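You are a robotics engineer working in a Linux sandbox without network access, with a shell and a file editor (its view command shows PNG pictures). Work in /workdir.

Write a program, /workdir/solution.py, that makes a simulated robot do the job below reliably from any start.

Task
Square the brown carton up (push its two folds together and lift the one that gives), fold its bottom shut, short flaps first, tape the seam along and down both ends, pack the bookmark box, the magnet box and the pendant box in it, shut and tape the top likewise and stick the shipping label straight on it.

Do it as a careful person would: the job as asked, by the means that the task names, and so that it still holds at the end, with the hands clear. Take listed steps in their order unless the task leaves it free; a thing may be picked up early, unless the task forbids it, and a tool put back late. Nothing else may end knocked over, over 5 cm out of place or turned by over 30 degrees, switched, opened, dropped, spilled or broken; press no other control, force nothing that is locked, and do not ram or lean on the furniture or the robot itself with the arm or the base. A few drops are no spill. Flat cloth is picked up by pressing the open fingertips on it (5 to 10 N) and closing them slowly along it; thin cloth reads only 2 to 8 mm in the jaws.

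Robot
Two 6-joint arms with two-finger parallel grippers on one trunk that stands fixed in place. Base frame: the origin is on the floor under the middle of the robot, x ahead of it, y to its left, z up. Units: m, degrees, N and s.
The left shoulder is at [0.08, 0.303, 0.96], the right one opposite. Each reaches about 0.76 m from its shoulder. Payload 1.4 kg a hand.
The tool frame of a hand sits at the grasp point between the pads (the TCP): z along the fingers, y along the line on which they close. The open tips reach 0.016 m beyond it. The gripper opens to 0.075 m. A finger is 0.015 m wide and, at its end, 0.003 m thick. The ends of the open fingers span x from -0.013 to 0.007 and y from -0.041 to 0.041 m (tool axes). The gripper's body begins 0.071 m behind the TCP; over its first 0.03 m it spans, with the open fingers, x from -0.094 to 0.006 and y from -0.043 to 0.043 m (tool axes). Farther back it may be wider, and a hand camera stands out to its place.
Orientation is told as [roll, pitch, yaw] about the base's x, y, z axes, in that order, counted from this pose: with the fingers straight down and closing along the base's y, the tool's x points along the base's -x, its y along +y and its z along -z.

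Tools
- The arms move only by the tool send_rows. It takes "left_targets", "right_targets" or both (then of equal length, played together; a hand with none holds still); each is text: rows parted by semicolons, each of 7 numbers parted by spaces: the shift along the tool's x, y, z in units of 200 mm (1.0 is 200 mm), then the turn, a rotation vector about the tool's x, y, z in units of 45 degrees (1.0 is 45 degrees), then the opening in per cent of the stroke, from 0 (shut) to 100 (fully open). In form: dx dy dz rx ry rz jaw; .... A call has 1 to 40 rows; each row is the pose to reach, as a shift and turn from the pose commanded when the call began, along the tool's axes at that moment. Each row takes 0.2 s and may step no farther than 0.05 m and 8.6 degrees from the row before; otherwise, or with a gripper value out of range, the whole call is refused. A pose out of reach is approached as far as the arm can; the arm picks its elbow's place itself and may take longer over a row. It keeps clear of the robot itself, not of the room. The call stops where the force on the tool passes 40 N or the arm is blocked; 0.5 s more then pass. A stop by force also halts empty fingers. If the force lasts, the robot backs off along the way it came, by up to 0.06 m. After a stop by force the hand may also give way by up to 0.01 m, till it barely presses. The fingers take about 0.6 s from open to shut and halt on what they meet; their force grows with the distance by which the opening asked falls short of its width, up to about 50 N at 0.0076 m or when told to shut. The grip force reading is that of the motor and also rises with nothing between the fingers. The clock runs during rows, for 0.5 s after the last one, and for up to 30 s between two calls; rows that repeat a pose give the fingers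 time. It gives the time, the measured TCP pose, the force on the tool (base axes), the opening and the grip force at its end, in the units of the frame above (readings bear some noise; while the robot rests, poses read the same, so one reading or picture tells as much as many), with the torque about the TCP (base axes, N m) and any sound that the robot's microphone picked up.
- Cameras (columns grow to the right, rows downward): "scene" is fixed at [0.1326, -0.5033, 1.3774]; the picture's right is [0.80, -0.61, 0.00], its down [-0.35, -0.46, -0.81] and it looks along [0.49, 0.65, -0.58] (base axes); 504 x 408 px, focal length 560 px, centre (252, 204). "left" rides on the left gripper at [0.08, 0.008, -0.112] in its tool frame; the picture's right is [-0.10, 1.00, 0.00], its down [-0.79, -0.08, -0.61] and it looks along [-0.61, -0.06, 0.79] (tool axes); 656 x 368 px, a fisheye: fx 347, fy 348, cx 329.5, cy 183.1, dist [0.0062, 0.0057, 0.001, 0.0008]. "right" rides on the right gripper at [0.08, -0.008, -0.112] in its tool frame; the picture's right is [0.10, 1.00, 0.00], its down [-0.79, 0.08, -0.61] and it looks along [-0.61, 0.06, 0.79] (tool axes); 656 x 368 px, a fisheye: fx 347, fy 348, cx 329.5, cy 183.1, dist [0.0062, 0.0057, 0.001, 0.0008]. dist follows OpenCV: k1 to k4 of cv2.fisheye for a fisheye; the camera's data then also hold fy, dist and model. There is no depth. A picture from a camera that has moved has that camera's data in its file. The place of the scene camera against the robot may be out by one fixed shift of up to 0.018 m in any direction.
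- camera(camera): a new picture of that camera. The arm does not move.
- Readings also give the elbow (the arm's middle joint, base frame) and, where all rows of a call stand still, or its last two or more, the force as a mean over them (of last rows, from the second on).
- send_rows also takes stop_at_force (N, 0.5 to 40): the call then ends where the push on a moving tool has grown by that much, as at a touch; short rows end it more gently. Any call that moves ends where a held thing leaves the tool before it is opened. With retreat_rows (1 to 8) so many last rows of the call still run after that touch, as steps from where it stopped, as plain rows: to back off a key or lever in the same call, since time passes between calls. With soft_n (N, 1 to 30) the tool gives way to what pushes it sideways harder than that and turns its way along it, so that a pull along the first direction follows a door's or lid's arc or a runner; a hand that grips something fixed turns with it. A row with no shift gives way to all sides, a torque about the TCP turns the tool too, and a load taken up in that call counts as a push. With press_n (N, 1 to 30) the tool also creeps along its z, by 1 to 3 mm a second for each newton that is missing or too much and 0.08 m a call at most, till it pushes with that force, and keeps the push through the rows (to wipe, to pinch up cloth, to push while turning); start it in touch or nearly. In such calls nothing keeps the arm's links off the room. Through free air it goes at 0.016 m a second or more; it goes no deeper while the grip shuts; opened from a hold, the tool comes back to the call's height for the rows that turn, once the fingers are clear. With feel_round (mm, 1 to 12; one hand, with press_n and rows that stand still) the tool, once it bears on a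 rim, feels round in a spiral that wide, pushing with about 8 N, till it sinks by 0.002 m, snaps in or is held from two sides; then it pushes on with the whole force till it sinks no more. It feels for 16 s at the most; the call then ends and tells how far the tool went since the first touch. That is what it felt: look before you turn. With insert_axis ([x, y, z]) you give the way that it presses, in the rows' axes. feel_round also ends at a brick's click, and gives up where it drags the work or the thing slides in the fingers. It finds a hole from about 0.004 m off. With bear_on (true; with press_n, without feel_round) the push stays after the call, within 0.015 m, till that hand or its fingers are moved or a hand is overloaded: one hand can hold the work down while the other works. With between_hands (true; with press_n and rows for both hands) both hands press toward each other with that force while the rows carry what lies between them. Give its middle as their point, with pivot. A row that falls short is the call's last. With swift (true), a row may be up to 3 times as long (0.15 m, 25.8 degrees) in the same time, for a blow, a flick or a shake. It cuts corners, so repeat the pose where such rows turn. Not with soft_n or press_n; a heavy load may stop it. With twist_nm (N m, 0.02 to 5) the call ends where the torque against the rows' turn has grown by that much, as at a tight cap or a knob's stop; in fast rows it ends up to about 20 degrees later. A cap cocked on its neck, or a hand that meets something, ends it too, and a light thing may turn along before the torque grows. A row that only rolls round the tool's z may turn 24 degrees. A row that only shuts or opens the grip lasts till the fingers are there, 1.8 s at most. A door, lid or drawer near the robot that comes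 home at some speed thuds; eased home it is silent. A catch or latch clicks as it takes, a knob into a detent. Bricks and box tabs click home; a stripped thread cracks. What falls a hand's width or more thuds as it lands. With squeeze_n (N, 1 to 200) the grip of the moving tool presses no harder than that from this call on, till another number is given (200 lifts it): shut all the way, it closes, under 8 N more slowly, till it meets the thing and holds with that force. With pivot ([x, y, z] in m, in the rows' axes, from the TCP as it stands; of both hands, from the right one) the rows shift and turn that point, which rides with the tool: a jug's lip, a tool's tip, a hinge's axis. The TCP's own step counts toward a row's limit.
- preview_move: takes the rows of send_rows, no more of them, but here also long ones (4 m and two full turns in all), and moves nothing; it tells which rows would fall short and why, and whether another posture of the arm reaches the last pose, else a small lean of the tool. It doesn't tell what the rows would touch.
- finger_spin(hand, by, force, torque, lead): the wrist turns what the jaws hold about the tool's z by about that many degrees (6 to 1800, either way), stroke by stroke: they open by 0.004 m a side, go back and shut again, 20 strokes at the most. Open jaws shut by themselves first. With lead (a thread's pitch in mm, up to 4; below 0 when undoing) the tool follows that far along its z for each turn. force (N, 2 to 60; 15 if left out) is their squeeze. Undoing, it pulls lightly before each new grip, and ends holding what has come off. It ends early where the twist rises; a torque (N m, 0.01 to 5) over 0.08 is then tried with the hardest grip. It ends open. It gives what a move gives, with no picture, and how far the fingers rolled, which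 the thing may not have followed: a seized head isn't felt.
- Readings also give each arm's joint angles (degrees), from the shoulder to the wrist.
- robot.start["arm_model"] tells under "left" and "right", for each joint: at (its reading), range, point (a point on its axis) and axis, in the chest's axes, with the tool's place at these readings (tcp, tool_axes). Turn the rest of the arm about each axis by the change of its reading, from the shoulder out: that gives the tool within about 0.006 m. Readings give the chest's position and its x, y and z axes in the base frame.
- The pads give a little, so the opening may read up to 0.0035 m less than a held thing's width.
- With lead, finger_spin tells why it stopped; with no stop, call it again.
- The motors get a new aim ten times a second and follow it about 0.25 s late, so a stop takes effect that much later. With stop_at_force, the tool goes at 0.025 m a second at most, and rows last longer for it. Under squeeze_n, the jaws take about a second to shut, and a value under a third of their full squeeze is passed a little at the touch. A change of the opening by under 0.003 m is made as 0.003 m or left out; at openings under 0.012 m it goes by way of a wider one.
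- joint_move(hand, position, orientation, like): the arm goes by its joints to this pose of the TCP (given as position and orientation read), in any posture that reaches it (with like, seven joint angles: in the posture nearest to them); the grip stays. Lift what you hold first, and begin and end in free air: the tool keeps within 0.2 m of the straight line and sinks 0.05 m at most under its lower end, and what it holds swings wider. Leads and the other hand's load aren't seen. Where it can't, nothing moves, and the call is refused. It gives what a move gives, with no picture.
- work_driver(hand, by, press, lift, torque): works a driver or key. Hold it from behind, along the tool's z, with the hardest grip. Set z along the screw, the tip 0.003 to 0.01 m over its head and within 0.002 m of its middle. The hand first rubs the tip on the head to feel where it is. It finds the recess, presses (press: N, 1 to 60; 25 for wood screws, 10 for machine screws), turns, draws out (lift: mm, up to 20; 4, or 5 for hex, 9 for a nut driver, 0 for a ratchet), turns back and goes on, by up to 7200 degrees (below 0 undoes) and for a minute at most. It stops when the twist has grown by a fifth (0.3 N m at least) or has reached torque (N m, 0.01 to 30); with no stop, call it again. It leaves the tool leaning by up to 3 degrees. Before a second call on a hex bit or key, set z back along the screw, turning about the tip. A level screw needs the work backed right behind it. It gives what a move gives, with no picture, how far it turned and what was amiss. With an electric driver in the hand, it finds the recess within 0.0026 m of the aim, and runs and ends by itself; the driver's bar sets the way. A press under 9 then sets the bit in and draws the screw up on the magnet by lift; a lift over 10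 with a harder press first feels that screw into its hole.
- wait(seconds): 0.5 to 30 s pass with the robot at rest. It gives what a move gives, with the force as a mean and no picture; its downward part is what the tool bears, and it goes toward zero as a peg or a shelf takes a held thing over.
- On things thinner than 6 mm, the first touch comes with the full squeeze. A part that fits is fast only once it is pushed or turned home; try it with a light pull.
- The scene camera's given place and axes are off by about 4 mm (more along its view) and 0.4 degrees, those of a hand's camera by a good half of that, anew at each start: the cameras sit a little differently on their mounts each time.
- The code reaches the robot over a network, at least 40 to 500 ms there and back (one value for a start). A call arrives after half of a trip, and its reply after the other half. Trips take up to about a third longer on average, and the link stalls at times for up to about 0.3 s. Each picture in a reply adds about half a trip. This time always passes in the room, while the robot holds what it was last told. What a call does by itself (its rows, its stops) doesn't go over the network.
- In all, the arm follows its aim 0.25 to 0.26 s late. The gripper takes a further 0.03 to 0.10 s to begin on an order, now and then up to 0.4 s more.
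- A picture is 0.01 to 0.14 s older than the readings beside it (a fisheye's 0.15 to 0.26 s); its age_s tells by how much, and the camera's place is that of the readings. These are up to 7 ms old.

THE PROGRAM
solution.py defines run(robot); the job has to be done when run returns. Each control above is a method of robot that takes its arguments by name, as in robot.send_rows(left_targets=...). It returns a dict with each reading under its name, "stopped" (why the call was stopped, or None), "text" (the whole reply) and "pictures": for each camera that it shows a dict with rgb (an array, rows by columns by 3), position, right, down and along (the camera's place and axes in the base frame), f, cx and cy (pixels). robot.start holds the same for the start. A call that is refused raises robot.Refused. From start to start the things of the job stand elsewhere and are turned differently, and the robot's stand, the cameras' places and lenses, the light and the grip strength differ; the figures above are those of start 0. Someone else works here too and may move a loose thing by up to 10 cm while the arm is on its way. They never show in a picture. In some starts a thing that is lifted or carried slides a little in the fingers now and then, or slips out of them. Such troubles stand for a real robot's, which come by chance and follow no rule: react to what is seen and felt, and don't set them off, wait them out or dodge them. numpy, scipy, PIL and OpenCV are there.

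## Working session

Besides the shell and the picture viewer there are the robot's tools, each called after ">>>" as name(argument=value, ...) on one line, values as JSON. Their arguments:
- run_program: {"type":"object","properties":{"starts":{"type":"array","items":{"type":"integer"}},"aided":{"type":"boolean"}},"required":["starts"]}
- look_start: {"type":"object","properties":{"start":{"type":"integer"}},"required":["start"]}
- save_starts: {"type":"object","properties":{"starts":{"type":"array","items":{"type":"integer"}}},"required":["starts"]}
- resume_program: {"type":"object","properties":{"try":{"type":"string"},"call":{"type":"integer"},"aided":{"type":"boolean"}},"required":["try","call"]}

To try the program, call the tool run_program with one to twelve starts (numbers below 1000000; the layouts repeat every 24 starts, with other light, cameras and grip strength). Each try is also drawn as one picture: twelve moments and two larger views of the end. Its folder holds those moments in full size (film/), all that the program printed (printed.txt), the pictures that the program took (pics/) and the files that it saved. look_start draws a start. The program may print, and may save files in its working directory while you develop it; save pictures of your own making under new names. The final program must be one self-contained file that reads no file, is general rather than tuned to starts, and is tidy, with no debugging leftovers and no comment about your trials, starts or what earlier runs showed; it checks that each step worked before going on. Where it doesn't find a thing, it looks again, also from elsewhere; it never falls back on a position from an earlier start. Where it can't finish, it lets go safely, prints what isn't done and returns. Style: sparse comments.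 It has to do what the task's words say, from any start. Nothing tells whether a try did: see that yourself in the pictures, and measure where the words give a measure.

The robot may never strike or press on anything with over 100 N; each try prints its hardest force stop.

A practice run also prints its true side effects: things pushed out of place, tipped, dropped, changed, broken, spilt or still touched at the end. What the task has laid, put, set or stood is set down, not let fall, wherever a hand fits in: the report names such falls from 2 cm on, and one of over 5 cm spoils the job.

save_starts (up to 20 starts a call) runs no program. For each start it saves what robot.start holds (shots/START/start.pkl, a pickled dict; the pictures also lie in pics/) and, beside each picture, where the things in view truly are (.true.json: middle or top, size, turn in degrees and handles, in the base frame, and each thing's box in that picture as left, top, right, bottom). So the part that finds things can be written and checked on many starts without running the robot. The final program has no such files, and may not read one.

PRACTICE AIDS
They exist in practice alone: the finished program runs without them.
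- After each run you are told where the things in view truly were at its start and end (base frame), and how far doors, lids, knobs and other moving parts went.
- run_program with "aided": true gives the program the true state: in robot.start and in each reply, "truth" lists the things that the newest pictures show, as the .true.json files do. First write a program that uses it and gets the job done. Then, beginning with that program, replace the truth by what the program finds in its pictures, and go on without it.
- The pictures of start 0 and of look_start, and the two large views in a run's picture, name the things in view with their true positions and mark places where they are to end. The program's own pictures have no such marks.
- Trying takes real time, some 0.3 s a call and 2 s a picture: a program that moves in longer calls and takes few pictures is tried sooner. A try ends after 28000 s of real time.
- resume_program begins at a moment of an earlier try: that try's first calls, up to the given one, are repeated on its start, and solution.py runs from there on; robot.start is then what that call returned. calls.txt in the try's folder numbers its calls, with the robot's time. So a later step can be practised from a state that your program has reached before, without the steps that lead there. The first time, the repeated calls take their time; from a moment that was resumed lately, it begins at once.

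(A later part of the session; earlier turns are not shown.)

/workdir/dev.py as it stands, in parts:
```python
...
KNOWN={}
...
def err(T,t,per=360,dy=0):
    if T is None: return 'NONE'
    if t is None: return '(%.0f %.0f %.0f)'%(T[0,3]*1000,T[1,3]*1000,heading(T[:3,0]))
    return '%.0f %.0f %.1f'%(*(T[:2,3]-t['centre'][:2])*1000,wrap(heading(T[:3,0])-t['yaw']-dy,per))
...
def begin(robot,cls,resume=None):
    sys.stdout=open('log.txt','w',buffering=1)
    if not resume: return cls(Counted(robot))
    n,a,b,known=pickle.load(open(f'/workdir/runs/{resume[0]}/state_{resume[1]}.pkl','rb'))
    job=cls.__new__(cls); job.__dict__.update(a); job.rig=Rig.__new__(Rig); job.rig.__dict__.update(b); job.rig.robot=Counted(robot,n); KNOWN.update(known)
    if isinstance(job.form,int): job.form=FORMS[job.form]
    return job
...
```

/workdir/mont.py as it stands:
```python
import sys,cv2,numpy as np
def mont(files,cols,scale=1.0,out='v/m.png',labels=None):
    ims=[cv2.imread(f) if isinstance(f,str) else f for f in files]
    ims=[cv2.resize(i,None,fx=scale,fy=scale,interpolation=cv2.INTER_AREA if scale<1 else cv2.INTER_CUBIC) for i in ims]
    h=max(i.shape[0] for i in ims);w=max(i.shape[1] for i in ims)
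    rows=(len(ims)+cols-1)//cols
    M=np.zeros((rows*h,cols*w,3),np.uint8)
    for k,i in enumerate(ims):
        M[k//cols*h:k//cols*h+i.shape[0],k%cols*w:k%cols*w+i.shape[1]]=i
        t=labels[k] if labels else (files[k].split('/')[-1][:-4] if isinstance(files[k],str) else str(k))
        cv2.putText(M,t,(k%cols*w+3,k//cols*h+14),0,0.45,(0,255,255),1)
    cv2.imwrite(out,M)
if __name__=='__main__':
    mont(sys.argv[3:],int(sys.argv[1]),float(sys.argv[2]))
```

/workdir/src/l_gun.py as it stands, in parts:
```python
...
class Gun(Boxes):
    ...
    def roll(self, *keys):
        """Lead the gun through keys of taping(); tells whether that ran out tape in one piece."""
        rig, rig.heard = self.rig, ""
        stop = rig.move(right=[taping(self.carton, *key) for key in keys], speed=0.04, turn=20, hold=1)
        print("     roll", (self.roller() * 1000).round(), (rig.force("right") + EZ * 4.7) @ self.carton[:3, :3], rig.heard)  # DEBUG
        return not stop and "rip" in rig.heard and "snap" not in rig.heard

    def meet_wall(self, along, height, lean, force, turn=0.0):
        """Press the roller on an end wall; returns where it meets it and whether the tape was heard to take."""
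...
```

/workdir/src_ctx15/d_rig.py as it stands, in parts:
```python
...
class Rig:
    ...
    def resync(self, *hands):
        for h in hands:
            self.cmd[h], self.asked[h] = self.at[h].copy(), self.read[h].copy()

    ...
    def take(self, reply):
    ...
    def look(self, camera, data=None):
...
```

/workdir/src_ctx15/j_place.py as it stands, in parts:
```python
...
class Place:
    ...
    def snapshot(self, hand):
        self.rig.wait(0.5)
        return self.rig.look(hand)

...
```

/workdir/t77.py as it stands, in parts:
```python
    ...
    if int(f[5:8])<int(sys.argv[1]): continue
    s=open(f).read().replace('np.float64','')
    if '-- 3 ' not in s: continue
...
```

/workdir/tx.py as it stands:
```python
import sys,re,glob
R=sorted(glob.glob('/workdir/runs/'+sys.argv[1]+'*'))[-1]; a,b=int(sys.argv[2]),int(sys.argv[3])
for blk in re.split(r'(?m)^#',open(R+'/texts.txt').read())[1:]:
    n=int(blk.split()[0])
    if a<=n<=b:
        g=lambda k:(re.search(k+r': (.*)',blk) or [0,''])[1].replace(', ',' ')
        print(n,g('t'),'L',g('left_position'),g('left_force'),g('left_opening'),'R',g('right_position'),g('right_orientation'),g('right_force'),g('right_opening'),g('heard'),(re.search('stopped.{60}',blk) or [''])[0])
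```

```bash
cd /workdir && X="fit|roll|tape (l|r)" W=200 ./sl.sh 083 48 11 | grep -v "fit \|roll \|tape " | tail -30; cat src/e_space.py src/c_cam.py
```

```text
-- 11 taping its top 22:45:43
 steadying (0.040925319253158975, 80) [ -0.011 -0.033 -29.136 65.124 -51.105]
 taped False kb=90 kt=53 fb=90 ft=52 lb=90 lt=88 lW=88 rb=90 rt=88
 travel off right None [0.005 0.646] [-0.001 0.004 0.003]
 steadying (0.04003582373087538, 86) [ 0.011 -0.036 -9.438 55.841 -14.529]
 taped False kb=90 kt=53 fb=90 ft=53 lb=90 lt=88 lW=88 rb=90 rt=88
 pitches [20, 20, 20, 20, 20]
 goal 82 F [2. 2.] [78. 82.] kb=90 kt=76 fb=90 ft=79 lb=90 lt=89 lW=88 rb=90 rt=89
 goal 90 F [2.1 2. ] [86. 88.] kb=90 kt=84 fb=90 ft=84 lb=90 lt=90 lW=88 rb=90 rt=90
[#654 1142s] drag | l p=[0.366 0.277 1.034] e=[-1. -1. -0.] F=[-0.3 -0.9 -1.1] o=0.0 | r p=[ 0.485 -0.489 0.787] e=[ 1. -0. 0.] F=[-1.9 0.5 0.6] o=0.0
[#675 1174s] drag | l p=[0.366 0.277 1.034] e=[-1. -1. -0.] F=[-0.5 0.1 0.2] o=0.0 | r p=[ 0.482 -0.488 0.787] e=[-2. 0. 0.] F=[-0.3 -0.5 0. ] o=0.0
 travel off right None [0.005 0.6 ] [-0.004 0.002 -0.002]
 steadying (0.04114868165270277, 80) [ 0.012 -0.034 -20.645 61.132 -66.09 ]
 taped True kb=90 kt=90 fb=90 ft=90 lb=90 lt=90 lW=88 rb=90 rt=90
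 carton true-in-frame [-6. 11. 52.] yaw 0.8 z-axis [-1. 0. 0.] kb=90 kt=90 fb=90 ft=90 lb=90 lt=90 lW=88 rb=90 rt=90 | gun -13 -7 0.0
== 11 done at call 766, 1351 s
 carton true-in-frame [-6. 11. 52.] yaw 0.8 z-axis [-1. 0. 0.] kb=90 kt=90 fb=90 ft=90 lb=90 lt=90 lW=88 rb=90 rt=90 | gun -15 -8 1.0
== 12 done at call 781, 1373 s
-- 13 sticking the label on 22:55:11
 travel off left None [0.007 0.589] [-0.004 -0.003 0.005]
 label (-1, 0, 30, 0) 0.04644722649576248 [-0.001 -0. -0.003]
[#793 1391s] shut | l p=[0.582 0.304 0.83 ] e=[ 3. 0. 11.] F=[-1. 0.1 4.1] o=0.4
 carton true-in-frame [-13. 11. 52.] yaw 0.9 z-axis [-1. 0. 0.] kb=90 kt=90 fb=90 ft=90 lb=90 lt=90 lW=88 rb=90 rt=90 | gun -15 -8 1.0
== 13 done at call 811, 1435 s
-- 14 clearing the hands 22:56:25
 carton true-in-frame [-13. 11. 52.] yaw 0.9 z-axis [-1. 0. 0.] kb=90 kt=90 fb=90 ft=90 lb=90 lt=90 lW=88 rb=90 rt=90 | gun -15 -8 1.0
== 14 done at call 813, 1436 s
# ---------------------------------------------------------------- clearance

class Block:
    """An obstacle: a box with its pose and half sizes."""

    def __init__(self, T, half):
        self.T, self.half = T, np.asarray(half, float)

    def distance(self, points):
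        d = np.abs((points - self.T[:3, 3]) @ self.T[:3, :3]) - self.half
        return np.linalg.norm(np.maximum(d, 0), axis=-1) + np.minimum(d.max(-1), 0)


def chain(a, b, n):
    return np.linspace(np.asarray(a, float), np.asarray(b, float), n)


def hand_balls(jaw):
    """Balls (x, y, z, radius) in tool axes that cover the hand behind its fingertips."""
    parts = [chain((-0.044, 0, -0.1, 0.03), (-0.044, 0, -0.17, 0.036), 4),
             chain((0, 0, -0.135, 0.008), (0.08, 0, -0.112, 0.018), 4)]
    for s in (-1, 1):
        inner, outer = s * (jaw / 2 + 0.003), s * (jaw / 2 + 0.017)
        parts += [chain((0.004, inner, -0.005, 0.005), (0.003, outer, -0.058, 0.006), 4),
                  chain((-0.028, inner, -0.005, 0.004), (-0.048, inner, -0.027, 0.004), 2),
                  chain((-0.074, inner, -0.039, 0.004), (-0.102, inner, -0.05, 0.004), 2),
                  chain((-0.025, outer, -0.058, 0.006), (-0.1, outer, -0.058, 0.006), 4),
                  chain((-0.002, s * 0.037, -0.077, 0.009), (-0.088, s * 0.037, -0.077, 0.009), 5)]
    return np.vstack(parts)


def hand_hulls(jaw):
    """Corners of the two fingers and of the hand's body, in tool axes."""
    finger = vec((0.008, 0, 0.016), (-0.013, 0, 0.016), (0.008, 0.003, 0.016), (0.008, 0.022, -0.053),
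                 (0.008, 0, -0.06), (-0.105, 0, -0.047), (-0.1, 0.022, -0.055)) + (0, jaw / 2, 0)
    body = [(x, y, z) for x in (-0.105, 0.008) for y in (-0.048, 0.048) for z in (-0.068, -0.1)]
    return finger, finger * (1, -1, 1), np.array(body)


def placed(T, balls):
    return np.column_stack([apply(T, balls[:, :3]), balls[:, 3]])


LINK_BALLS = (chain((0, 0, 0.05, 0.048), (0, 0, UPPER, 0.05), 5),
              np.vstack([chain((0, 0, 0.055, 0.048), (0.245, 0, 0.06, 0.042), 6)]),
              chain((0, 0, -0.07, 0.04), (0.06, 0, -0.07, 0.038), 3))


def arm_balls(hand, T, jaw):
    links = arm_frames(hand, solve_arm(hand, T)[0])
    return np.vstack([placed(T, hand_balls(jaw))] + [placed(L, b) for L, b in zip(links, LINK_BALLS)])


def clearance(balls, blocks):
    gaps = [balls[:, 2] - TABLE] + [b.distance(balls[:, :3]) for b in blocks]
    return float((np.min(gaps, 0) - balls[:, 3]).min())


def apart(a, b):
    d = np.linalg.norm(a[:, None, :3] - b[None, :, :3], axis=-1)
    return float((d - a[:, None, 3] - b[None, :, 3]).min())


def other(hand):
    return HANDS[hand == "left"]


def joint_line(hand, qa, qb, step=4.0):
    n = max(1, math.ceil(np.abs(qb - qa).max() / step))
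    return [arm_frames(hand, qa + (qb - qa) * i / n)[-1] for i in range(1, n + 1)]


def free_way(hand, start, goal, blocks, partner, load, jaw, attempt=0, margin=0.02):
    """Poses from start to goal that keep clear of the blocks and the other arm."""
    def gap_at(T):
        balls = np.vstack([arm_balls(hand, T, jaw), placed(T, tip_balls(jaw) if load is None else load)])
        return min(clearance(balls, blocks), apart(balls, partner) - 0.01)

    ends = [(T[:3, 3], gap_at(T) - 0.002) for T in (start, goal)]
    tight = min(5.0, room(hand, start, goal) - 0.2)

    def slack(way, floor):
        worst = 1.0
        for T in way:
            need = min([margin] + [g + 0.3 * norm(T[:3, 3] - p) for p, g in ends])
            worst = min(worst, gap_at(T) - need, (room(hand, T) - tight) * 0.01)
            if worst < floor:
                break
        return worst

    qa, qb = solve_arm(hand, start)[0], solve_arm(hand, goal)[0]
    lifts = [vec(0, -a, b, 0, 0, 0) for a, b in ((10, 0), (20, 0), (25, 15), (35, 0), (45, 20))]
    plans = [[]] + [via for d in lifts for via in ([(qa + qb) / 2 + d], [qa + d], [qb + d], [qa + d, qb + d])]
    plans, dice = plans[1 + 4 * attempt:] if attempt else plans, np.random.default_rng(attempt)
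    for _ in range(150):
        plans.append([q + lifts[dice.integers(4)] + dice.normal(0, 18, 6) for q in (qa, qb)])
    best = (-1.0, None)
    for via in plans:
        stops = [qa] + [np.clip(q, LOW + 6, HIGH - 6) for q in via] + [qb]
        way = [T for a, b in zip(stops, stops[1:]) for T in joint_line(hand, a, b)]
        score = slack(way, best[0])
        if score > best[0]:
            best = (score, way)
        if score >= 0:
            break
    if best[0] < -0.6 * margin:
        raise Failed(f"no free way for the {hand} hand")
    return best[1][:-1] + [goal]


def tip_balls(jaw):
    return np.array([(-0.003, s * (jaw / 2 + 0.002), 0.008, 0.008) for s in (-1, 1)])
# ---------------------------------------------------------------- cameras

HUES = {"brown": (-60, 17, 0.3), "floor": (-29, 11, 0.4), "red": (-5, 14, 0.65), "tape": (-58, 12, 0.75),
        "yellow": (-78, 11, 0.9), "purple": (52, 22, 0.45), "teal": (180, 25, 0.45)}


def sample(image, uv, outside=0.0):
    uv = np.asarray(uv, np.float32)
    flat = uv.reshape(len(uv), -1, 2)
    return cv2.remap(image, flat, None, cv2.INTER_LINEAR, borderValue=outside).reshape(uv.shape[:-1])


def filled(image, size):
    kernel = cv2.getStructuringElement(cv2.MORPH_ELLIPSE, (size | 1,) * 2)
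    return cv2.morphologyEx(image.astype(np.float32), cv2.MORPH_CLOSE, kernel)


class View:
    """One picture with its lens and its camera's pose (x right, y down, z along)."""

    def __init__(self, data, cast=None):
        self.rgb = np.ascontiguousarray(data["rgb"], dtype=np.uint8)
        U, _, V = np.linalg.svd(np.column_stack([data["right"], data["down"], data["along"]]))
        self.T = pose(data["position"], U @ V)
        self.f = vec(data["f"], data.get("fy", data["f"]))
        self.c = vec(data["cx"], data["cy"])
        self.fisheye = data.get("model") == "fisheye"
        self.dist = np.asarray(data.get("dist", np.zeros(4)), float)
        self.hidden = np.zeros(self.rgb.shape[:2], np.float32)
        self.balance(cast)

    def balance(self, cast):
        """Hue, saturation and brightness, counted from the picture's greys."""
        self.smooth = cv2.GaussianBlur(self.rgb.astype(np.float32), (0, 0), 0.8)
        logs = np.log(self.smooth + 8)
        tint, light = logs[..., ::2] - logs[..., 1:2], logs.mean(-1)
        some = tint[::4, ::4].reshape(-1, 2)
        self.cast = np.median(some, 0) if cast is None else cast
        for radius in (0.15, 0.1, 0.1):
            near = np.linalg.norm(some - self.cast, axis=1) < radius
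            if near.sum() > 200:
                self.cast = np.median(some[near], 0)
        tint = tint - self.cast
        self.hue = np.degrees(np.arctan2(tint[..., 1], tint[..., 0]))
        self.saturation, self.light = np.hypot(tint[..., 0], tint[..., 1]), light

    def field(self, colour, close=0):
        """How much each pixel has of a colour, 0 to 1; close fills print of that many pixels."""
        if colour == "white":
            image = np.clip((self.light - np.percentile(self.light, 99)) / 1.2 + 1, 0, 1) * (self.saturation < 0.25)
        elif colour == "warm":
            image = self.smooth[..., 0] / math.exp(self.cast[0]) - self.smooth[..., 2] / math.exp(self.cast[1])
            image = image / max(20.0, np.percentile(image, 92))
        else:
            hue, width, full = HUES[colour]
            image = np.clip((width - np.abs(wrap(self.hue - hue))) / 6 + 0.5, 0, 1) * np.minimum(self.saturation / full, 1)
        return filled(image, close)

    def hide_balls(self, balls):
        reach = np.linalg.norm(balls[:, :3] - self.T[:3, 3], axis=1)
        ahead = (balls[:, :3] - self.T[:3, 3]) @ self.T[:3, 2] > 0.02
        for uv, r in zip(self.project(balls[ahead, :3]), (self.f[0] * (balls[:, 3] + 0.008) / reach)[ahead]):
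            cv2.circle(self.hidden, tuple(int(c) for c in uv), int(min(r * 1.15, 400)), 1.0, -1)

    def hide_hull(self, points):
        points = np.asarray(points)
        dense = np.vstack([points] + [(points + p) / 2 for p in points])
        hull = cv2.convexHull(np.clip(self.project(dense), -2000, 2000).astype(np.int32))
        cv2.fillConvexPoly(self.hidden, hull, 1.0)
        cv2.polylines(self.hidden, [hull], True, 1.0, 12)

    def bend(self, t):
        k, t2 = self.dist, t * t
        return t * (1 + t2 * (k[0] + t2 * (k[1] + t2 * (k[2] + t2 * k[3]))))

    def project(self, P, T=None):
        T = self.T if T is None else T
        Q = (np.asarray(P, float) - T[:3, 3]) @ T[:3, :3]
        if self.fisheye:
            r = np.maximum(np.hypot(Q[..., 0], Q[..., 1]), 1e-9)
            scale = self.bend(np.minimum(np.arctan2(r, Q[..., 2]), 1.6)) / r
        else:
            scale = 1 / np.maximum(Q[..., 2], 1e-3)
        return Q[..., :2] * scale[..., None] * self.f + self.c
```

```bash
cd /workdir && sed -n '/^-- 11 /,$p' runs/083_start48/log.txt | grep -v "heard': 'rip\|fit \|goal " | sed 's/np.float64//g; s/  */ /g' | cut -c1-150 | head -75; cat src/h_calib.py | sed -n 1,50p
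```

```text
-- 11 taping its top 22:45:43
 steadying (0.040925319253158975, 80) [ -0.011 -0.033 -29.136 65.124 -51.105]
 roll [132. 0. 56.] [0.664 1.024 1.1 ] 
 roll [120. 2. 58.] [6.382 0.626 0.3 ] 
 roll [133. 2. 54.] [-1.721 -2.262 1.3 ] 
 roll [123. 2. 56.] [ 4.226 -0.651 1.7 ] 
 roll [132. 1. 56.] [-0.235 0.992 -0.1 ] 
 roll [120. 2. 56.] [5.283 0.587 1.8 ] 
 roll [134. 1. 56.] [-0.361 -1.113 1.8 ] 
 roll [120. 3. 57.] [ 7.006 -0.052 3.5 ] 
 roll [132. 0. 58.] [-0.44 -1.717 1.2 ] 
 roll [125. 2. 56.] [ 6.517 -0.37 0.8 ] 
 roll [131. 1. 56.] [ 1.885 0.467 -0.1 ] 
 roll [119. 3. 58.] [4.983 0.576 0.2 ] 
 roll [141. 4. 210.] [-0.878 -0.631 -0.6 ] 
 taped False kb=90 kt=53 fb=90 ft=52 lb=90 lt=88 lW=88 rb=90 rt=88
 tape left 0/6 [0.383 0.38 0.385 0.379]
 tape right 0/6 [0.378 0.375 0.376 0.353]
 tape right 0/7 [0.356 0.352 0.319 0.331]
 tape right 2/15 [0.343 0.264 0.39 0.359]
 travel off right None [0.005 0.646] [-0.001 0.004 0.003]
 steadying (0.04003582373087538, 86) [ 0.011 -0.036 -9.438 55.841 -14.529]
 roll [129. 26. 87.] [1.33 2.538 5.2 ] 
 roll [116. 28. 88.] [ 6.123 -0.731 5.5 ] 
 roll [114. 27. 87.] [5.781 0.76 7.4 ] 
 roll [131. 27. 86.] [ 0.838 -1.377 5.6 ] 
 roll [120. 27. 87.] [ 6.134 -1.131 6.3 ] rip
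 roll [115. -17. 104.] [ 3.437 -1.305 -0.7 ] 
 !#578 {'heard': 'snap'}
 roll [134. 4. 211.] [ 0.303 -0.092 -0.5 ] snap
 taped False kb=90 kt=53 fb=90 ft=53 lb=90 lt=88 lW=88 rb=90 rt=88
 pitches [20, 20, 20, 20, 20]
 tape left 0/5 [0.368 0.365 0.383 0.383]
 tape right 0/6 [0.375 0.372 0.374 0.354]
 tape right 0/7 [0.356 0.346 0.335 0.333]
 tape right 2/14 [0.35 0.323 0.324 0.369]
[#654 1142s] drag | l p=[0.366 0.277 1.034] e=[-1. -1. -0.] F=[-0.3 -0.9 -1.1] o=0.0 | r p=[ 0.485 -0.489 0.787] e=[ 1. -0. 0.] F=[-1.9 0.5 0.6] o=0.0
[#675 1174s] drag | l p=[0.366 0.277 1.034] e=[-1. -1. -0.] F=[-0.5 0.1 0.2] o=0.0 | r p=[ 0.482 -0.488 0.787] e=[-2. 0. 0.] F=[-0.3 -0.5 0. ] o=0.0
 travel off right None [0.005 0.6 ] [-0.004 0.002 -0.002]
 steadying (0.04114868165270277, 80) [ 0.012 -0.034 -20.645 61.132 -66.09 ]
 roll [132. 1. 57.] [-0.125 1.198 -0.9 ] 
 roll [120. 2. 59.] [ 6.17 1.528 -0.6 ] rip
 roll [ 89. -8. 114.] [ 0.531 -1.489 4.1 ] rip
 roll [ 18. -5. 111.] [ 2.431 -1.45 9.1 ] rip, rip
 roll [-92. 1. 113.] [ 2.235 -1.654 6.7 ] rip, rip, rip, riprip, rip
 roll [-122. -3. 97.] [-0.206 0.296 1.8 ] 
 roll [-120. -2. 92.] [-4.405 0.209 1.5 ] rip
 roll [-119. -1. 58.] [-1.352 -2.328 2.1 ] rip
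 roll [-134. -1. 61.] [-3.33 1.431 -0.3 ] 
 !#753 {'heard': 'snap'}
 roll [-52. 2. 215.] [-2.837 1.742 1.3 ] snap
 taped True kb=90 kt=90 fb=90 ft=90 lb=90 lt=90 lW=88 rb=90 rt=90
 tape left 14/14 [0.356 0.753 0.708 0.35 ]
 tape left 15/15 [0.345 0.516 0.503 0.342]
 tape right 15/15 [0.331 0.731 0.727 0.34 ]
 carton true-in-frame [-6. 11. 52.] yaw 0.8 z-axis [-1. 0. 0.] kb=90 kt=90 fb=90 ft=90 lb=90 lt=90 lW=88 rb=90 rt=90 | gun -13 -7 0.0
 cpu 33
== 11 done at call 766, 1351 s
-- 12 putting the tape gun back 22:54:49
 carton true-in-frame [-6. 11. 52.] yaw 0.8 z-axis [-1. 0. 0.] kb=90 kt=90 fb=90 ft=90 lb=90 lt=90 lW=88 rb=90 rt=90 | gun -15 -8 1.0
 cpu 1
== 12 done at call 781, 1373 s
-- 13 sticking the label on 22:55:11
 travel off left None [0.007 0.589] [-0.004 -0.003 0.005]
 label (-1, 0, 30, 0) 0.04644722649576248 [-0.001 -0. -0.003]
[#793 1391s] shut | l p=[0.582 0.304 0.83 ] e=[ 3. 0. 11.] F=[-1. 0.1 4.1] o=0.4
 carton true-in-frame [-13. 11. 52.] yaw 0.9 z-axis [-1. 0. 0.] kb=90 kt=90 fb=90 ft=90 lb=90 lt=90 lW=88 rb=90 rt=90 | gun -15 -8 1.0
 cpu 2
== 13 done at call 811, 1435 s
-- 14 clearing the hands 22:56:25
 carton true-in-frame [-13. 11. 52.] yaw 0.9 z-axis [-1. 0. 0.] kb=90 kt=90 fb=90 ft=90 lb=90 lt=90 lW=88 rb=90 rt=90 | gun -15 -8 1.0
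 cpu 0
== 14 done at call 813, 1436 s
# ---------------------------------------------------------------- calibration on the flat carton

CAMERA = vec(0.08, 0, -0.112)


def looking(eye, target, down, aside=0.0):
    """The tool pose whose camera stands at eye and shows the target at the fingertips, or that far aside."""
    R = aim(np.subtract(target, eye), -np.asarray(down, float)) @ rot(EX, aside) @ rot(EY, 29)
    return pose(eye - R @ CAMERA, R)


def in_sight(T, points):
    """The share of the points that the camera of a hand at T sees past its shut fingers."""
    x, y, z = ((apply(inv(T), points) - CAMERA) @ rot(EY, -37.7)).T
    aside, rise = np.abs(np.degrees(np.arctan2(y, z))), np.degrees(np.arctan2(x, np.hypot(y, z)))
    return ((aside < 48) & (rise < 26) & (rise > -13) & (aside > 0.75 * (14 - rise))).mean()


def viewpoints(hand, target, distances, elevations, count, aside=0.0):
    dice = np.random.default_rng(1)
    for _ in range(count):
        up, round_, roll = dice.uniform(*elevations), dice.uniform(0, 360), dice.uniform(0, 360)
        ray = vec(cos(up) * cos(round_), cos(up) * sin(round_), sin(up))
        down = rot(ray, roll) @ np.cross(ray, EX + EY * 0.1)
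        T = looking(target + ray * dice.uniform(*distances), target, down, dice.uniform(-aside, aside))
        if room(hand, T) > 10:
            yield T


def varied(hand, poses, count, start):
    """Poses that differ most in their joint angles, in a handy order."""
    Q = np.array([solve_arm(hand, T)[0] for T in poses])
    spread = Q / vec(12, 25, 25, 30, 25, 45)
    picks = [int(np.linalg.norm(spread - spread.mean(0), axis=1).argmin())]
    while len(picks) < min(count, len(poses)):
        picks.append(int(np.linalg.norm(spread[:, None] - spread[picks], axis=-1).min(1).argmax()))
    order, q = [], solve_arm(hand, start)[0]
    while picks:
        picks.sort(key=lambda i: -np.abs(Q[i] - q).max())
        order.append(picks.pop())
        q = Q[order[-1]]
    return [poses[i] for i in order]


def nudge(x):
    return pose(x[:3] * 0.001, expm(np.radians(x[3:])))


def flat_marks(view, flat, reach, eye=None):
    field = view.field("warm")
```

```bash
cd /workdir && ls runs/083_start48/pics/*.png | sed 's/.*\///' | awk -F_ '$1>=528 && $1<=600' | tr '\n' ' '; grep -n "== 10 done" runs/083_start48/log.txt; python3 tx.py 083_start48 505 545 | cut -c1-210
```

```text
528_scene.png 533_left.png 536_right.png 537_scene.png 540_right.png 543_right.png 546_right.png 549_right.png 556_left.png 576_scene.png 583_left.png 586_right.png 589_right.png 592_right.png 595_right.png 222:== 10 done at call 503, 875 s
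505 881.2 L [0.3226 0.0234 0.945] [1.5 -0.1 -0.1] 0.0 R [0.5789 -0.3884 0.9033] [0.8 14.2 -125.0] [2.8 -1.4 0.9] 0.0  
507 884.3 L [0.3225 0.0234 0.945] [0.8 -1.1 0.2] 0.0 R [0.5488 -0.4385 0.8774] [44.1 0.4 -47.4] [-0.8 1.9 1.4] 0.0747  
508 885.3 L [0.3225 0.0234 0.945] [0.9 -0.4 0.5] 0.0 R [0.5488 -0.4385 0.8774] [44.1 0.4 -47.4] [-1.3 1.2 -0.4] 0.0747  
510 888.7 L [0.3226 0.0234 0.945] [1.3 -1.4 0.2] 0.0 R [0.5766 -0.3963 0.9053] [1.6 14.2 -124.9] [3.5 -2.0 0.6] 0.0  
511 889.8 L [0.3226 0.0234 0.945] [1.9 -0.9 -0.7] 0.0 R [0.5766 -0.3962 0.9052] [1.5 14.2 -124.9] [1.8 -0.6 0.2] 0.0  
513 892.5 L [0.3226 0.0235 0.945] [2.5 -1.0 0.3] 0.0 R [0.5121 -0.3474 0.9208] [16.5 -3.2 -75.2] [3.6 -2.0 0.0] 0.0  
514 893.6 L [0.3226 0.0234 0.945] [1.6 -1.4 0.2] 0.0 R [0.5118 -0.3472 0.9207] [16.5 -3.2 -75.2] [2.7 -0.9 1.2] 0.0  
516 895.8 L [0.3226 0.0234 0.945] [1.4 -1.2 0.6] 0.0 R [0.5706 -0.4237 0.8329] [2.4 4.8 -121.1] [-3.8 1.3 -0.3] 0.05  
517 898.9 L [0.3226 0.0234 0.945] [0.7 -1.8 0.1] 0.0 R [0.5716 -0.423 0.7755] [2.0 4.7 -121.2] [1.1 -0.4 1.6] 0.05  
518 901.1 L [0.3226 0.0234 0.945] [1.7 -1.3 0.2] 0.0 R [0.5711 -0.4228 0.7742] [2.0 4.7 -121.5] [0.6 -1.6 1.6] 0.0218  
519 902.9 L [0.3226 0.0234 0.945] [1.6 -1.6 -0.1] 0.0 R [0.5728 -0.4226 0.8098] [2.0 4.8 -121.5] [-2.3 -0.1 -5.5] 0.0218  
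520 904.0 L [0.3158 0.0198 0.9439] [2.3 -1.2 0.5] 0.0 R [0.573 -0.4227 0.8101] [2.1 4.8 -121.5] [-0.8 -0.2 -6.0] 0.0218  
521 905.1 L [0.316 0.02 0.9439] [1.7 -0.6 0.2] 0.0 R [0.573 -0.4227 0.8101] [2.1 4.8 -121.5] [-1.4 0.6 -4.4] 0.0218  
523 913.2 L [0.316 0.02 0.9439] [1.0 0.5 -0.2] 0.0 R [0.4254 -0.3169 1.0084] [146.3 -86.2 -144.9] [-0.2 0.3 -2.4] 0.0218  
524 915.8 L [0.4378 -0.0473 0.9429] [-2.8 2.1 -1.2] 0.0751 R [0.4254 -0.3166 1.0074] [144.0 -86.3 -142.6] [0.2 0.1 -1.5] 0.0218  
525 917.6 L [0.4379 -0.0492 0.8877] [-0.8 0.6 3.0] 0.0751 R [0.4254 -0.3166 1.0074] [144.0 -86.3 -142.6] [-0.2 0.7 -1.8] 0.0218  
526 919.8 L [0.4371 -0.0492 0.8594] [0.0 -0.4 13.5] 0.0437 R [0.4254 -0.3166 1.0074] [144.0 -86.3 -142.6] [-0.2 0.2 -2.7] 0.0218  
527 921.3 L [0.4371 -0.0492 0.8594] [1.3 0.2 13.2] 0.0437 R [0.4292 -0.2887 0.9939] [132.7 -86.3 -131.2] [1.0 -0.7 -3.6] 0.0218  
528 923.1 L [0.4371 -0.0491 0.8593] [0.4 0.2 13.1] 0.0437 R [0.4304 -0.2758 0.9959] [135.3 -86.2 -133.7] [0.4 -6.4 -4.4] 0.0218  
529 925.0 L [0.4371 -0.0492 0.8593] [0.0 0.4 11.9] 0.0437 R [0.4335 -0.3017 0.989] [112.3 -83.7 -105.4] [-2.2 1.8 -3.4] 0.0218  
530 926.6 L [0.4371 -0.0491 0.8593] [1.0 -0.5 14.0] 0.0437 R [0.4329 -0.292 0.9917] [114.5 -83.2 -107.5] [-0.8 -4.2 -3.0] 0.0218  
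531 928.4 L [0.4371 -0.0492 0.8593] [0.6 -0.4 11.8] 0.0437 R [0.4252 -0.3014 0.9918] [111.0 -82.5 -115.1] [1.0 0.2 -4.8] 0.0218  
532 930.2 L [0.4371 -0.0491 0.8593] [0.3 0.2 14.4] 0.0437 R [0.4256 -0.2892 0.9916] [111.4 -82.2 -115.7] [0.4 -5.3 -2.9] 0.0218  
533 932.1 L [0.4371 -0.0492 0.8593] [0.8 -0.4 13.0] 0.0437 R [0.427 -0.3157 0.9877] [104.7 -79.5 -103.3] [-1.1 0.4 -2.9] 0.0218  
534 933.7 L [0.4371 -0.0491 0.8593] [0.8 0.3 13.7] 0.0437 R [0.4292 -0.3024 0.9889] [105.5 -79.2 -103.8] [-0.3 -7.0 -1.2] 0.0218  
535 935.3 L [0.4371 -0.0491 0.8593] [1.2 0.1 12.2] 0.0437 R [0.4341 -0.3083 0.9903] [107.9 -81.7 -95.7] [-1.7 0.5 -3.5] 0.0218  
536 936.9 L [0.4371 -0.0491 0.8593] [1.1 0.1 12.6] 0.0437 R [0.4359 -0.2981 0.9899] [109.8 -82.5 -97.9] [-0.6 -6.5 -3.9] 0.0218  
537 939.0 L [0.4371 -0.0491 0.8593] [0.5 -0.8 13.3] 0.0437 R [0.4209 -0.3064 0.9895] [106.0 -80.3 -115.2] [0.4 -1.9 -4.8] 0.0218  
538 940.8 L [0.4371 -0.049 0.8593] [0.8 0.0 12.6] 0.0437 R [0.4211 -0.2951 0.9917] [107.2 -79.7 -116.4] [0.4 -5.0 -4.5] 0.0218  
539 946.0 L [0.4371 -0.0491 0.8593] [0.1 0.9 12.7] 0.0437 R [0.429 -0.2948 1.1489] [141.1 -85.7 -140.0] [-0.6 0.9 -5.3] 0.0218  
540 948.0 L [0.4374 -0.0079 0.9087] [0.5 0.7 -1.9] 0.044 R [0.429 -0.2948 1.1489] [141.1 -85.7 -140.0] [0.9 0.4 -5.0] 0.0218  
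542 952.7 L [0.4374 -0.0079 0.9091] [1.3 -1.1 -0.7] 0.044 R [0.5725 -0.4198 0.8142] [2.4 4.5 -121.7] [3.4 -2.2 -5.0] 0.0218  
543 954.6 L [0.4374 -0.0079 0.9091] [2.4 -2.2 0.4] 0.044 R [0.5772 -0.4168 0.7778] [2.4 6.6 -121.7] [-3.7 -0.1 0.2] 0.0218  
544 956.1 L [0.4374 -0.0079 0.9091] [2.1 -1.6 0.2] 0.044 R [0.5725 -0.4188 0.7732] [2.0 5.3 -121.9] [2.5 -0.6 -0.2] 0.05  
545 957.4 L [0.4374 -0.0079 0.9091] [2.2 -1.0 -0.7] 0.044 R [0.5707 -0.419 0.8526] [1.6 5.0 -122.0] [1.8 -0.4 -0.6] 0.05  
```

```bash
cd /workdir && P=runs/083_start48/pics; python3 mont.py 3 1 $P/540_right.png $P/543_right.png $P/546_right.png $P/549_right.png $P/576_scene.png $P/586_right.png $P/589_right.png $P/592_right.png $P/595_right.png
```

```text
(no output)
```

View /workdir/v/m.png

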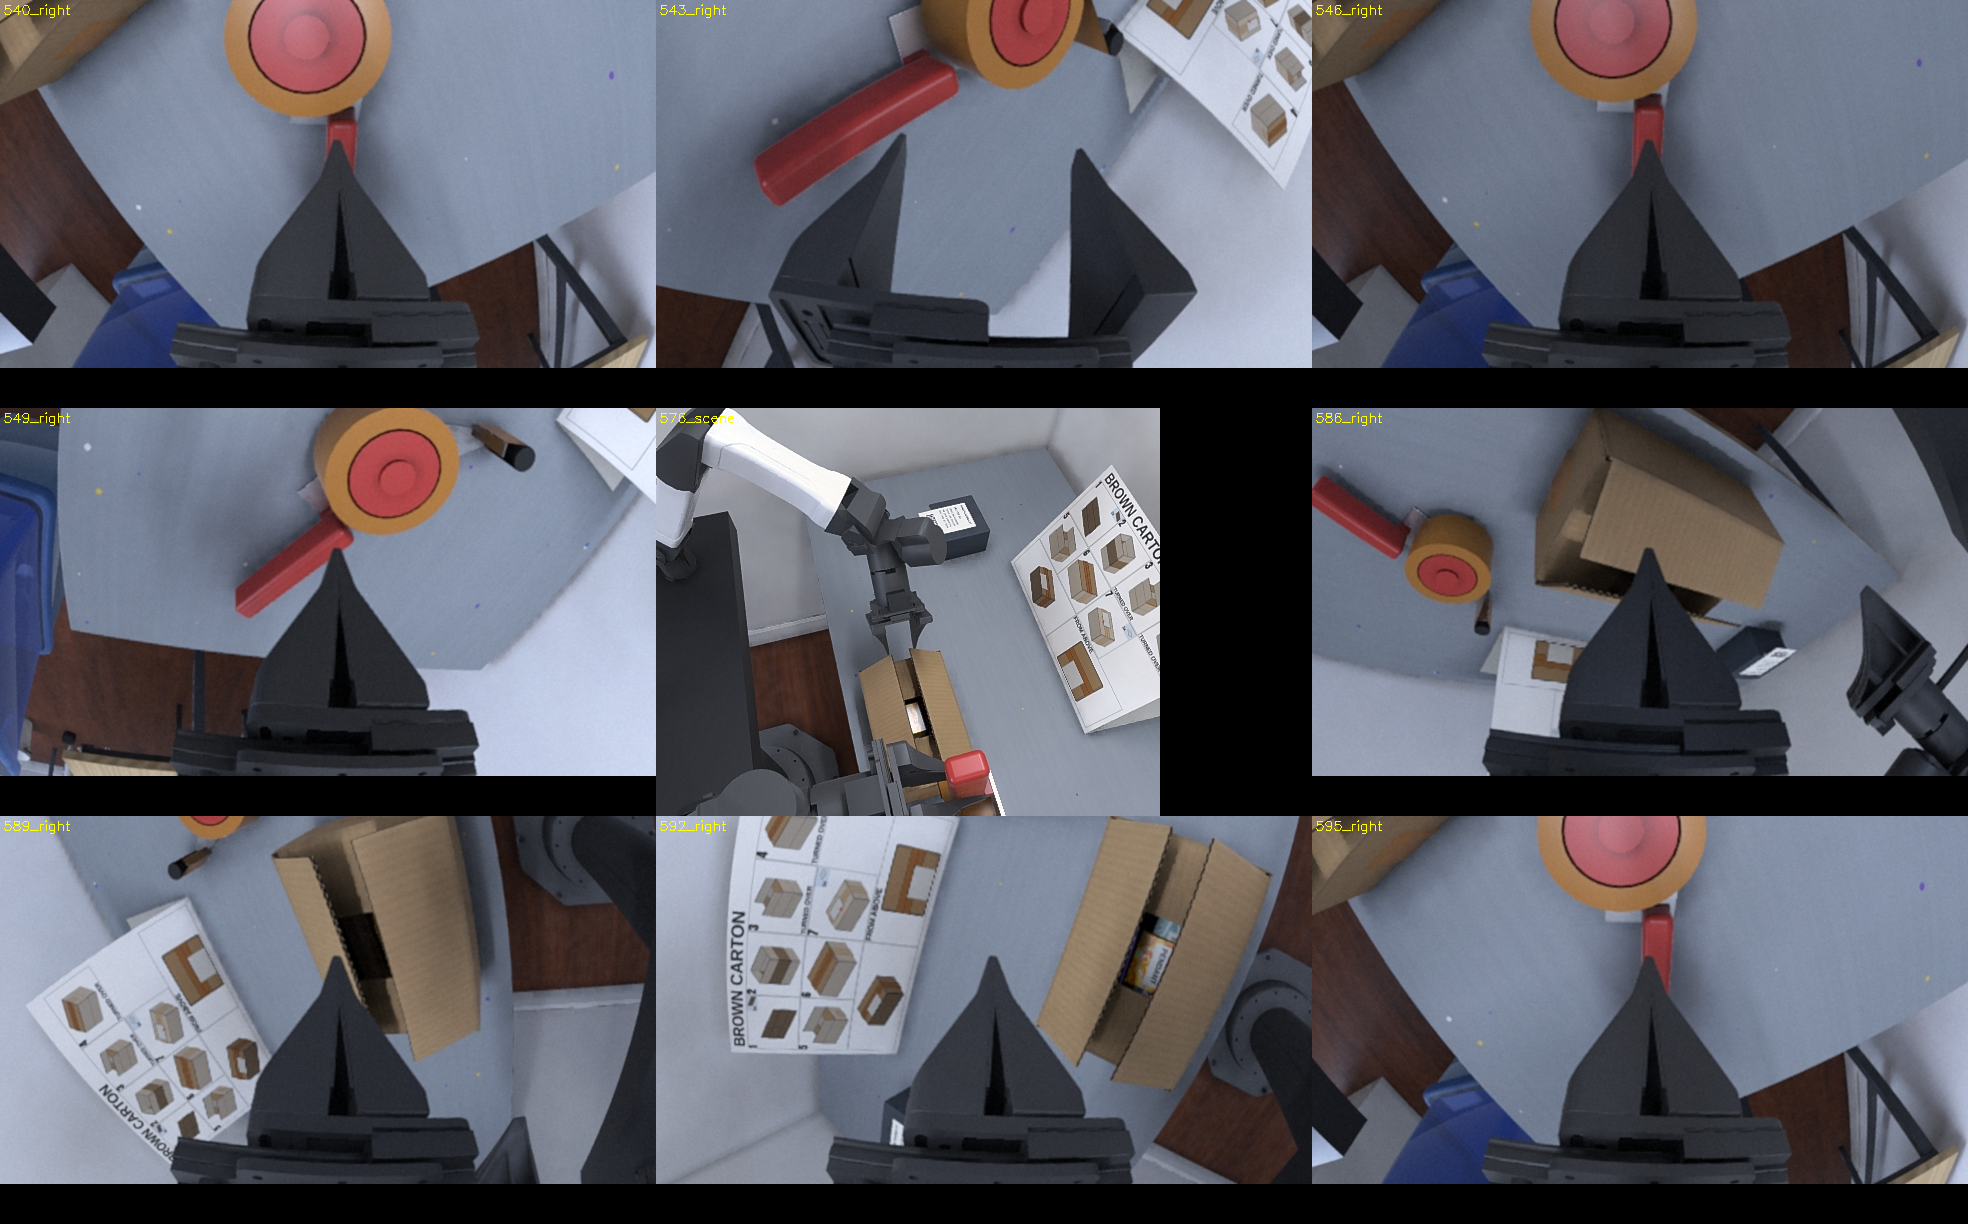

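```bash
cd /workdir && python3 tx.py 083_start48 560 584 | cut -c1-210; ls runs/083_start48/film | head -20
```

```text
561 983.0 L [0.3168 0.0231 0.9443] [1.0 0.0 0.1] 0.0 R [0.5781 -0.4106 0.8341] [2.2 5.1 -120.8] [2.2 -0.4 0.1] 0.05  
562 986.1 L [0.3168 0.0231 0.9443] [1.0 -0.1 0.1] 0.0 R [0.5784 -0.4139 0.7765] [2.0 5.1 -120.7] [0.6 -0.2 1.0] 0.05  
563 988.2 L [0.3168 0.0231 0.9443] [1.0 -0.5 -0.2] 0.0 R [0.5788 -0.4136 0.776] [2.2 4.8 -120.8] [1.0 0.6 2.3] 0.0218  
564 990.0 L [0.3168 0.0231 0.9443] [0.4 -0.1 0.1] 0.0 R [0.5797 -0.413 0.8123] [1.9 5.0 -120.7] [-2.0 1.0 -3.9] 0.0218  
565 991.2 L [0.3151 0.0218 0.944] [1.6 -0.1 0.7] 0.0 R [0.5798 -0.413 0.8124] [2.0 5.0 -120.7] [-1.2 0.0 -5.1] 0.0218  
566 992.2 L [0.315 0.0218 0.944] [1.1 -0.3 0.4] 0.0 R [0.5798 -0.413 0.8124] [2.0 5.0 -120.7] [0.2 -0.1 -4.5] 0.0218  
568 1000.9 L [0.3151 0.0218 0.944] [1.3 0.8 0.3] 0.0 R [0.4292 -0.3163 1.0241] [159.0 -82.5 -157.2] [-0.4 -2.2 -2.3] 0.0218  
569 1003.4 L [0.4351 -0.0458 0.9414] [-3.9 1.7 -0.2] 0.0747 R [0.4294 -0.3166 1.0248] [163.9 -82.6 -162.2] [0.7 0.8 -3.1] 0.0218  
570 1005.2 L [0.4359 -0.0495 0.8871] [-0.8 -0.2 2.8] 0.0751 R [0.4294 -0.3166 1.0247] [163.9 -82.6 -162.1] [0.3 -1.1 0.2] 0.0218  
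571 1007.4 L [0.434 -0.0473 0.859] [1.2 -0.6 12.6] 0.0437 R [0.4294 -0.3165 1.0247] [163.8 -82.6 -162.0] [0.6 -0.1 -1.3] 0.0218  
572 1008.9 L [0.434 -0.0473 0.859] [0.7 -1.4 13.1] 0.0437 R [0.4325 -0.2874 1.0239] [161.2 -80.6 -159.5] [2.5 -1.4 0.5] 0.0218  
573 1010.7 L [0.434 -0.0472 0.859] [0.5 0.5 13.4] 0.0437 R [0.4332 -0.2716 1.0253] [167.2 -80.2 -164.0] [-0.9 -6.1 0.8] 0.0218  
574 1011.7 L [0.434 -0.0472 0.859] [0.7 0.2 12.6] 0.0437 R [0.4327 -0.2681 1.0253] [170.0 -80.2 -167.0] [0.6 -5.8 2.7] 0.0218  
575 1013.9 L [0.434 -0.0473 0.859] [0.5 -1.3 11.6] 0.0437 R [0.4353 -0.3022 1.0203] [147.2 -79.4 -139.4] [-1.4 -0.8 0.9] 0.0218  
576 1015.4 L [0.434 -0.0472 0.859] [0.2 -0.7 13.0] 0.0437 R [0.4354 -0.287 1.022] [154.3 -79.6 -145.4] [-1.3 -6.1 1.6] 0.0218 rip 
577 1018.6 L [0.4339 -0.0472 0.859] [0.1 -0.8 12.7] 0.0437 R [0.4258 -0.2554 1.0431] [-16.8 -88.4 18.4] [-1.4 -3.4 -5.4] 0.0218  
578 1022.8 L [0.4339 -0.0473 0.859] [0.7 -0.2 12.5] 0.0437 R [0.4283 -0.2874 1.1496] [144.1 -85.6 -142.7] [-0.1 -0.3 -5.2] 0.0218 snap 
579 1024.9 L [0.4368 -0.006 0.9091] [-2.1 1.0 -0.7] 0.044 R [0.4283 -0.2874 1.1496] [144.2 -85.6 -142.7] [-0.3 -0.1 -5.7] 0.0218  
581 1029.6 L [0.4368 -0.006 0.9094] [-0.8 -0.3 0.0] 0.044 R [0.5721 -0.4226 0.8128] [2.4 3.2 -121.9] [-5.7 1.8 -4.3] 0.0218  
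582 1031.6 L [0.4368 -0.006 0.9094] [-1.6 0.2 -0.7] 0.044 R [0.5715 -0.4211 0.777] [1.9 4.0 -122.0] [-1.1 0.1 2.5] 0.0218  
583 1032.9 L [0.4368 -0.006 0.9094] [-0.3 0.5 -0.9] 0.044 R [0.5715 -0.4202 0.7746] [1.7 4.0 -122.0] [-4.0 1.2 -0.1] 0.05  
584 1034.3 L [0.4368 -0.006 0.9094] [-1.4 -0.1 -0.7] 0.044 R [0.571 -0.4204 0.8502] [1.8 4.0 -122.1] [-2.5 0.8 -0.2] 0.05  
00_0s.png
01_173s.png
02_329s.png
03_657s.png
04_844s.png
05_852s.png
06_921s.png
07_1082s.png
08_1091s.png
09_1199s.png
10_1351s.png
11_1437s.png
```

```bash
cd /workdir && cat > solution.py <<'E'
import sys; sys.path.insert(0,'/workdir')
from dev import *
def run(robot):
    job=begin(robot,Job,('083_start48','10')); rig=job.rig
    rig.take(robot.start); rig.resync(*HANDS); rig.jaw={'left':0.044,'right':0.0}; rig.held['right']=0.0218
    deck=SHUT.height
    job.snapshot('right'); rig.look('scene'); rig.look('left')
    for dz in (0,0.008,0.016,0.024,0.032):
        job.roll((END + 0.012, deck - TAIL+dz, 0, 0, 0, 0))
        wall,good=job.meet_wall(END, deck - TAIL+dz, 0, 6, 0)
        print(dz,wall,good); rig.look('scene'); print(KNOWN.get('red tape gun'), err(rig.at['right']@inv(WORKING),None), (rig.at['right']@inv(WORKING)))
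        if good: break
E
```

```text
(no output)
```

>>> resume_program(try="083_start48", call=527, aided=true)

```text
start 48: the program ran to its end; ended at 950 s after 23 calls; force stops 0; side effects: order back top is still touched; order front top is still touched; order gun is still touched; picture: runs/084_start48/film.png
truly, at the start (base frame, m): brown carton middle [0.449, 0.169, 0.742], turned -68.0 degrees; bookmark box middle [0.506, 0.342, 0.751], turned -5.0 degrees; brown carton inside top [0.408, 0.152, 0.818], turned -68.0 degrees; magnet box middle [0.456, 0.446, 0.755], turned 106.0 degrees; pendant box middle [0.677, 0.143, 0.757], turned -54.0 degrees; shipping label middle [0.638, 0.317, 0.815], turned -88.0 degrees; brown carton back bottom flap middle [0.424, -0.004, 0.751], turned to 0.0 degrees (shut 90.0, open 0.0); brown carton front bottom flap middle [0.367, 0.135, 0.742], turned to 0.0 degrees (shut 90.0, open 0.0); brown carton left bottom flap middle [0.357, 0.169, 0.748], turned to 0.0 degrees (shut 90.0, open 0.0); brown carton left wall middle [0.436, 0.201, 0.748], turned to 2.0 degrees (shut 90.0, open 0.0); brown carton back wall middle [0.506, 0.03, 0.751], turned to 178.0 degrees (shut 90.0, open 0.0); brown carton left top flap middle [0.514, 0.234, 0.748], turned to 0.0 degrees (shut 90.0, open 0.0); brown carton front top flap middle [0.531, 0.203, 0.742], turned to 0.0 degrees (shut 90.0, open 0.0); brown carton back top flap middle [0.588, 0.064, 0.751], turned to 0.0 degrees (shut 90.0, open 0.0); label feeder middle [0.664, 0.318, 0.777], turned -88.0 degrees
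truly, at the end (base frame, m): brown carton middle [0.513, -0.124, 0.792], turned -91.0 degrees; shipping label middle [0.638, 0.317, 0.815], turned -88.0 degrees; brown carton left top flap middle [0.438, -0.05, 0.839], turned to 90.0 degrees (shut 90.0, open 0.0); red tape gun middle [0.448, -0.186, 1.002], turned 30.0 degrees; brown carton left wall middle [0.438, -0.012, 0.792], turned to 88.5 degrees (shut 90.0, open 0.0); brown carton front top flap middle [0.475, -0.123, 0.843], turned to 89.3 degrees (shut 90.0, open 0.0); brown carton back top flap middle [0.398, -0.125, 0.843], turned to 90.3 degrees (shut 90.0, open 0.0); brown carton left bottom flap middle [0.438, -0.05, 0.745], turned to 89.7 degrees (shut 90.0, open 0.0); brown carton back wall middle [0.359, -0.125, 0.792], turned to 91.5 degrees (shut 90.0, open 0.0); brown carton right top flap middle [0.434, -0.198, 0.839], turned to 90.0 degrees (shut 90.0, open 0.0); brown carton right wall middle [0.434, -0.236, 0.792], turned to 88.5 degrees (shut 90.0, open 0.0); leaflet middle [0.854, -0.003, 0.873], turned -93.0 degrees; label feeder middle [0.664, 0.318, 0.777], turned -88.0 degrees
truly, parts that move: brown carton back bottom flap turns from 90 (shut) to 0 (open) degrees: 0 at the start, 0 to 90.3 on the way, 90.1 at the end; brown carton front bottom flap turns from 90 (shut) to 0 (open) degrees: 0 at the start, 0 to 90.3 on the way, 90.1 at the end; brown carton left bottom flap turns from 90 (shut) to 0 (open) degrees: 0 at the start, 0 to 140 on the way, 89.7 at the end; brown carton left wall turns from 90 (shut) to 0 (open) degrees: 2 at the start, 2 to 135 on the way, 88.5 at the end; brown carton back wall turns from 90 (shut) to 0 (open) degrees: 178 at the start, 45 to 178 on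 the way, 91.5 at the end; brown carton left top flap turns from 90 (shut) to 0 (open) degrees: 0 at the start, 0 to 140.3 on the way, 90 at the end; brown carton front top flap turns from 90 (shut) to 0 (open) degrees: 0 at the start, -0.5 to 89.3 on the way, 89.3 at the end; brown carton back top flap turns from 90 (shut) to 0 (open) degrees: 0 at the start, 0 to 90.3 on the way, 90.3 at the end
```

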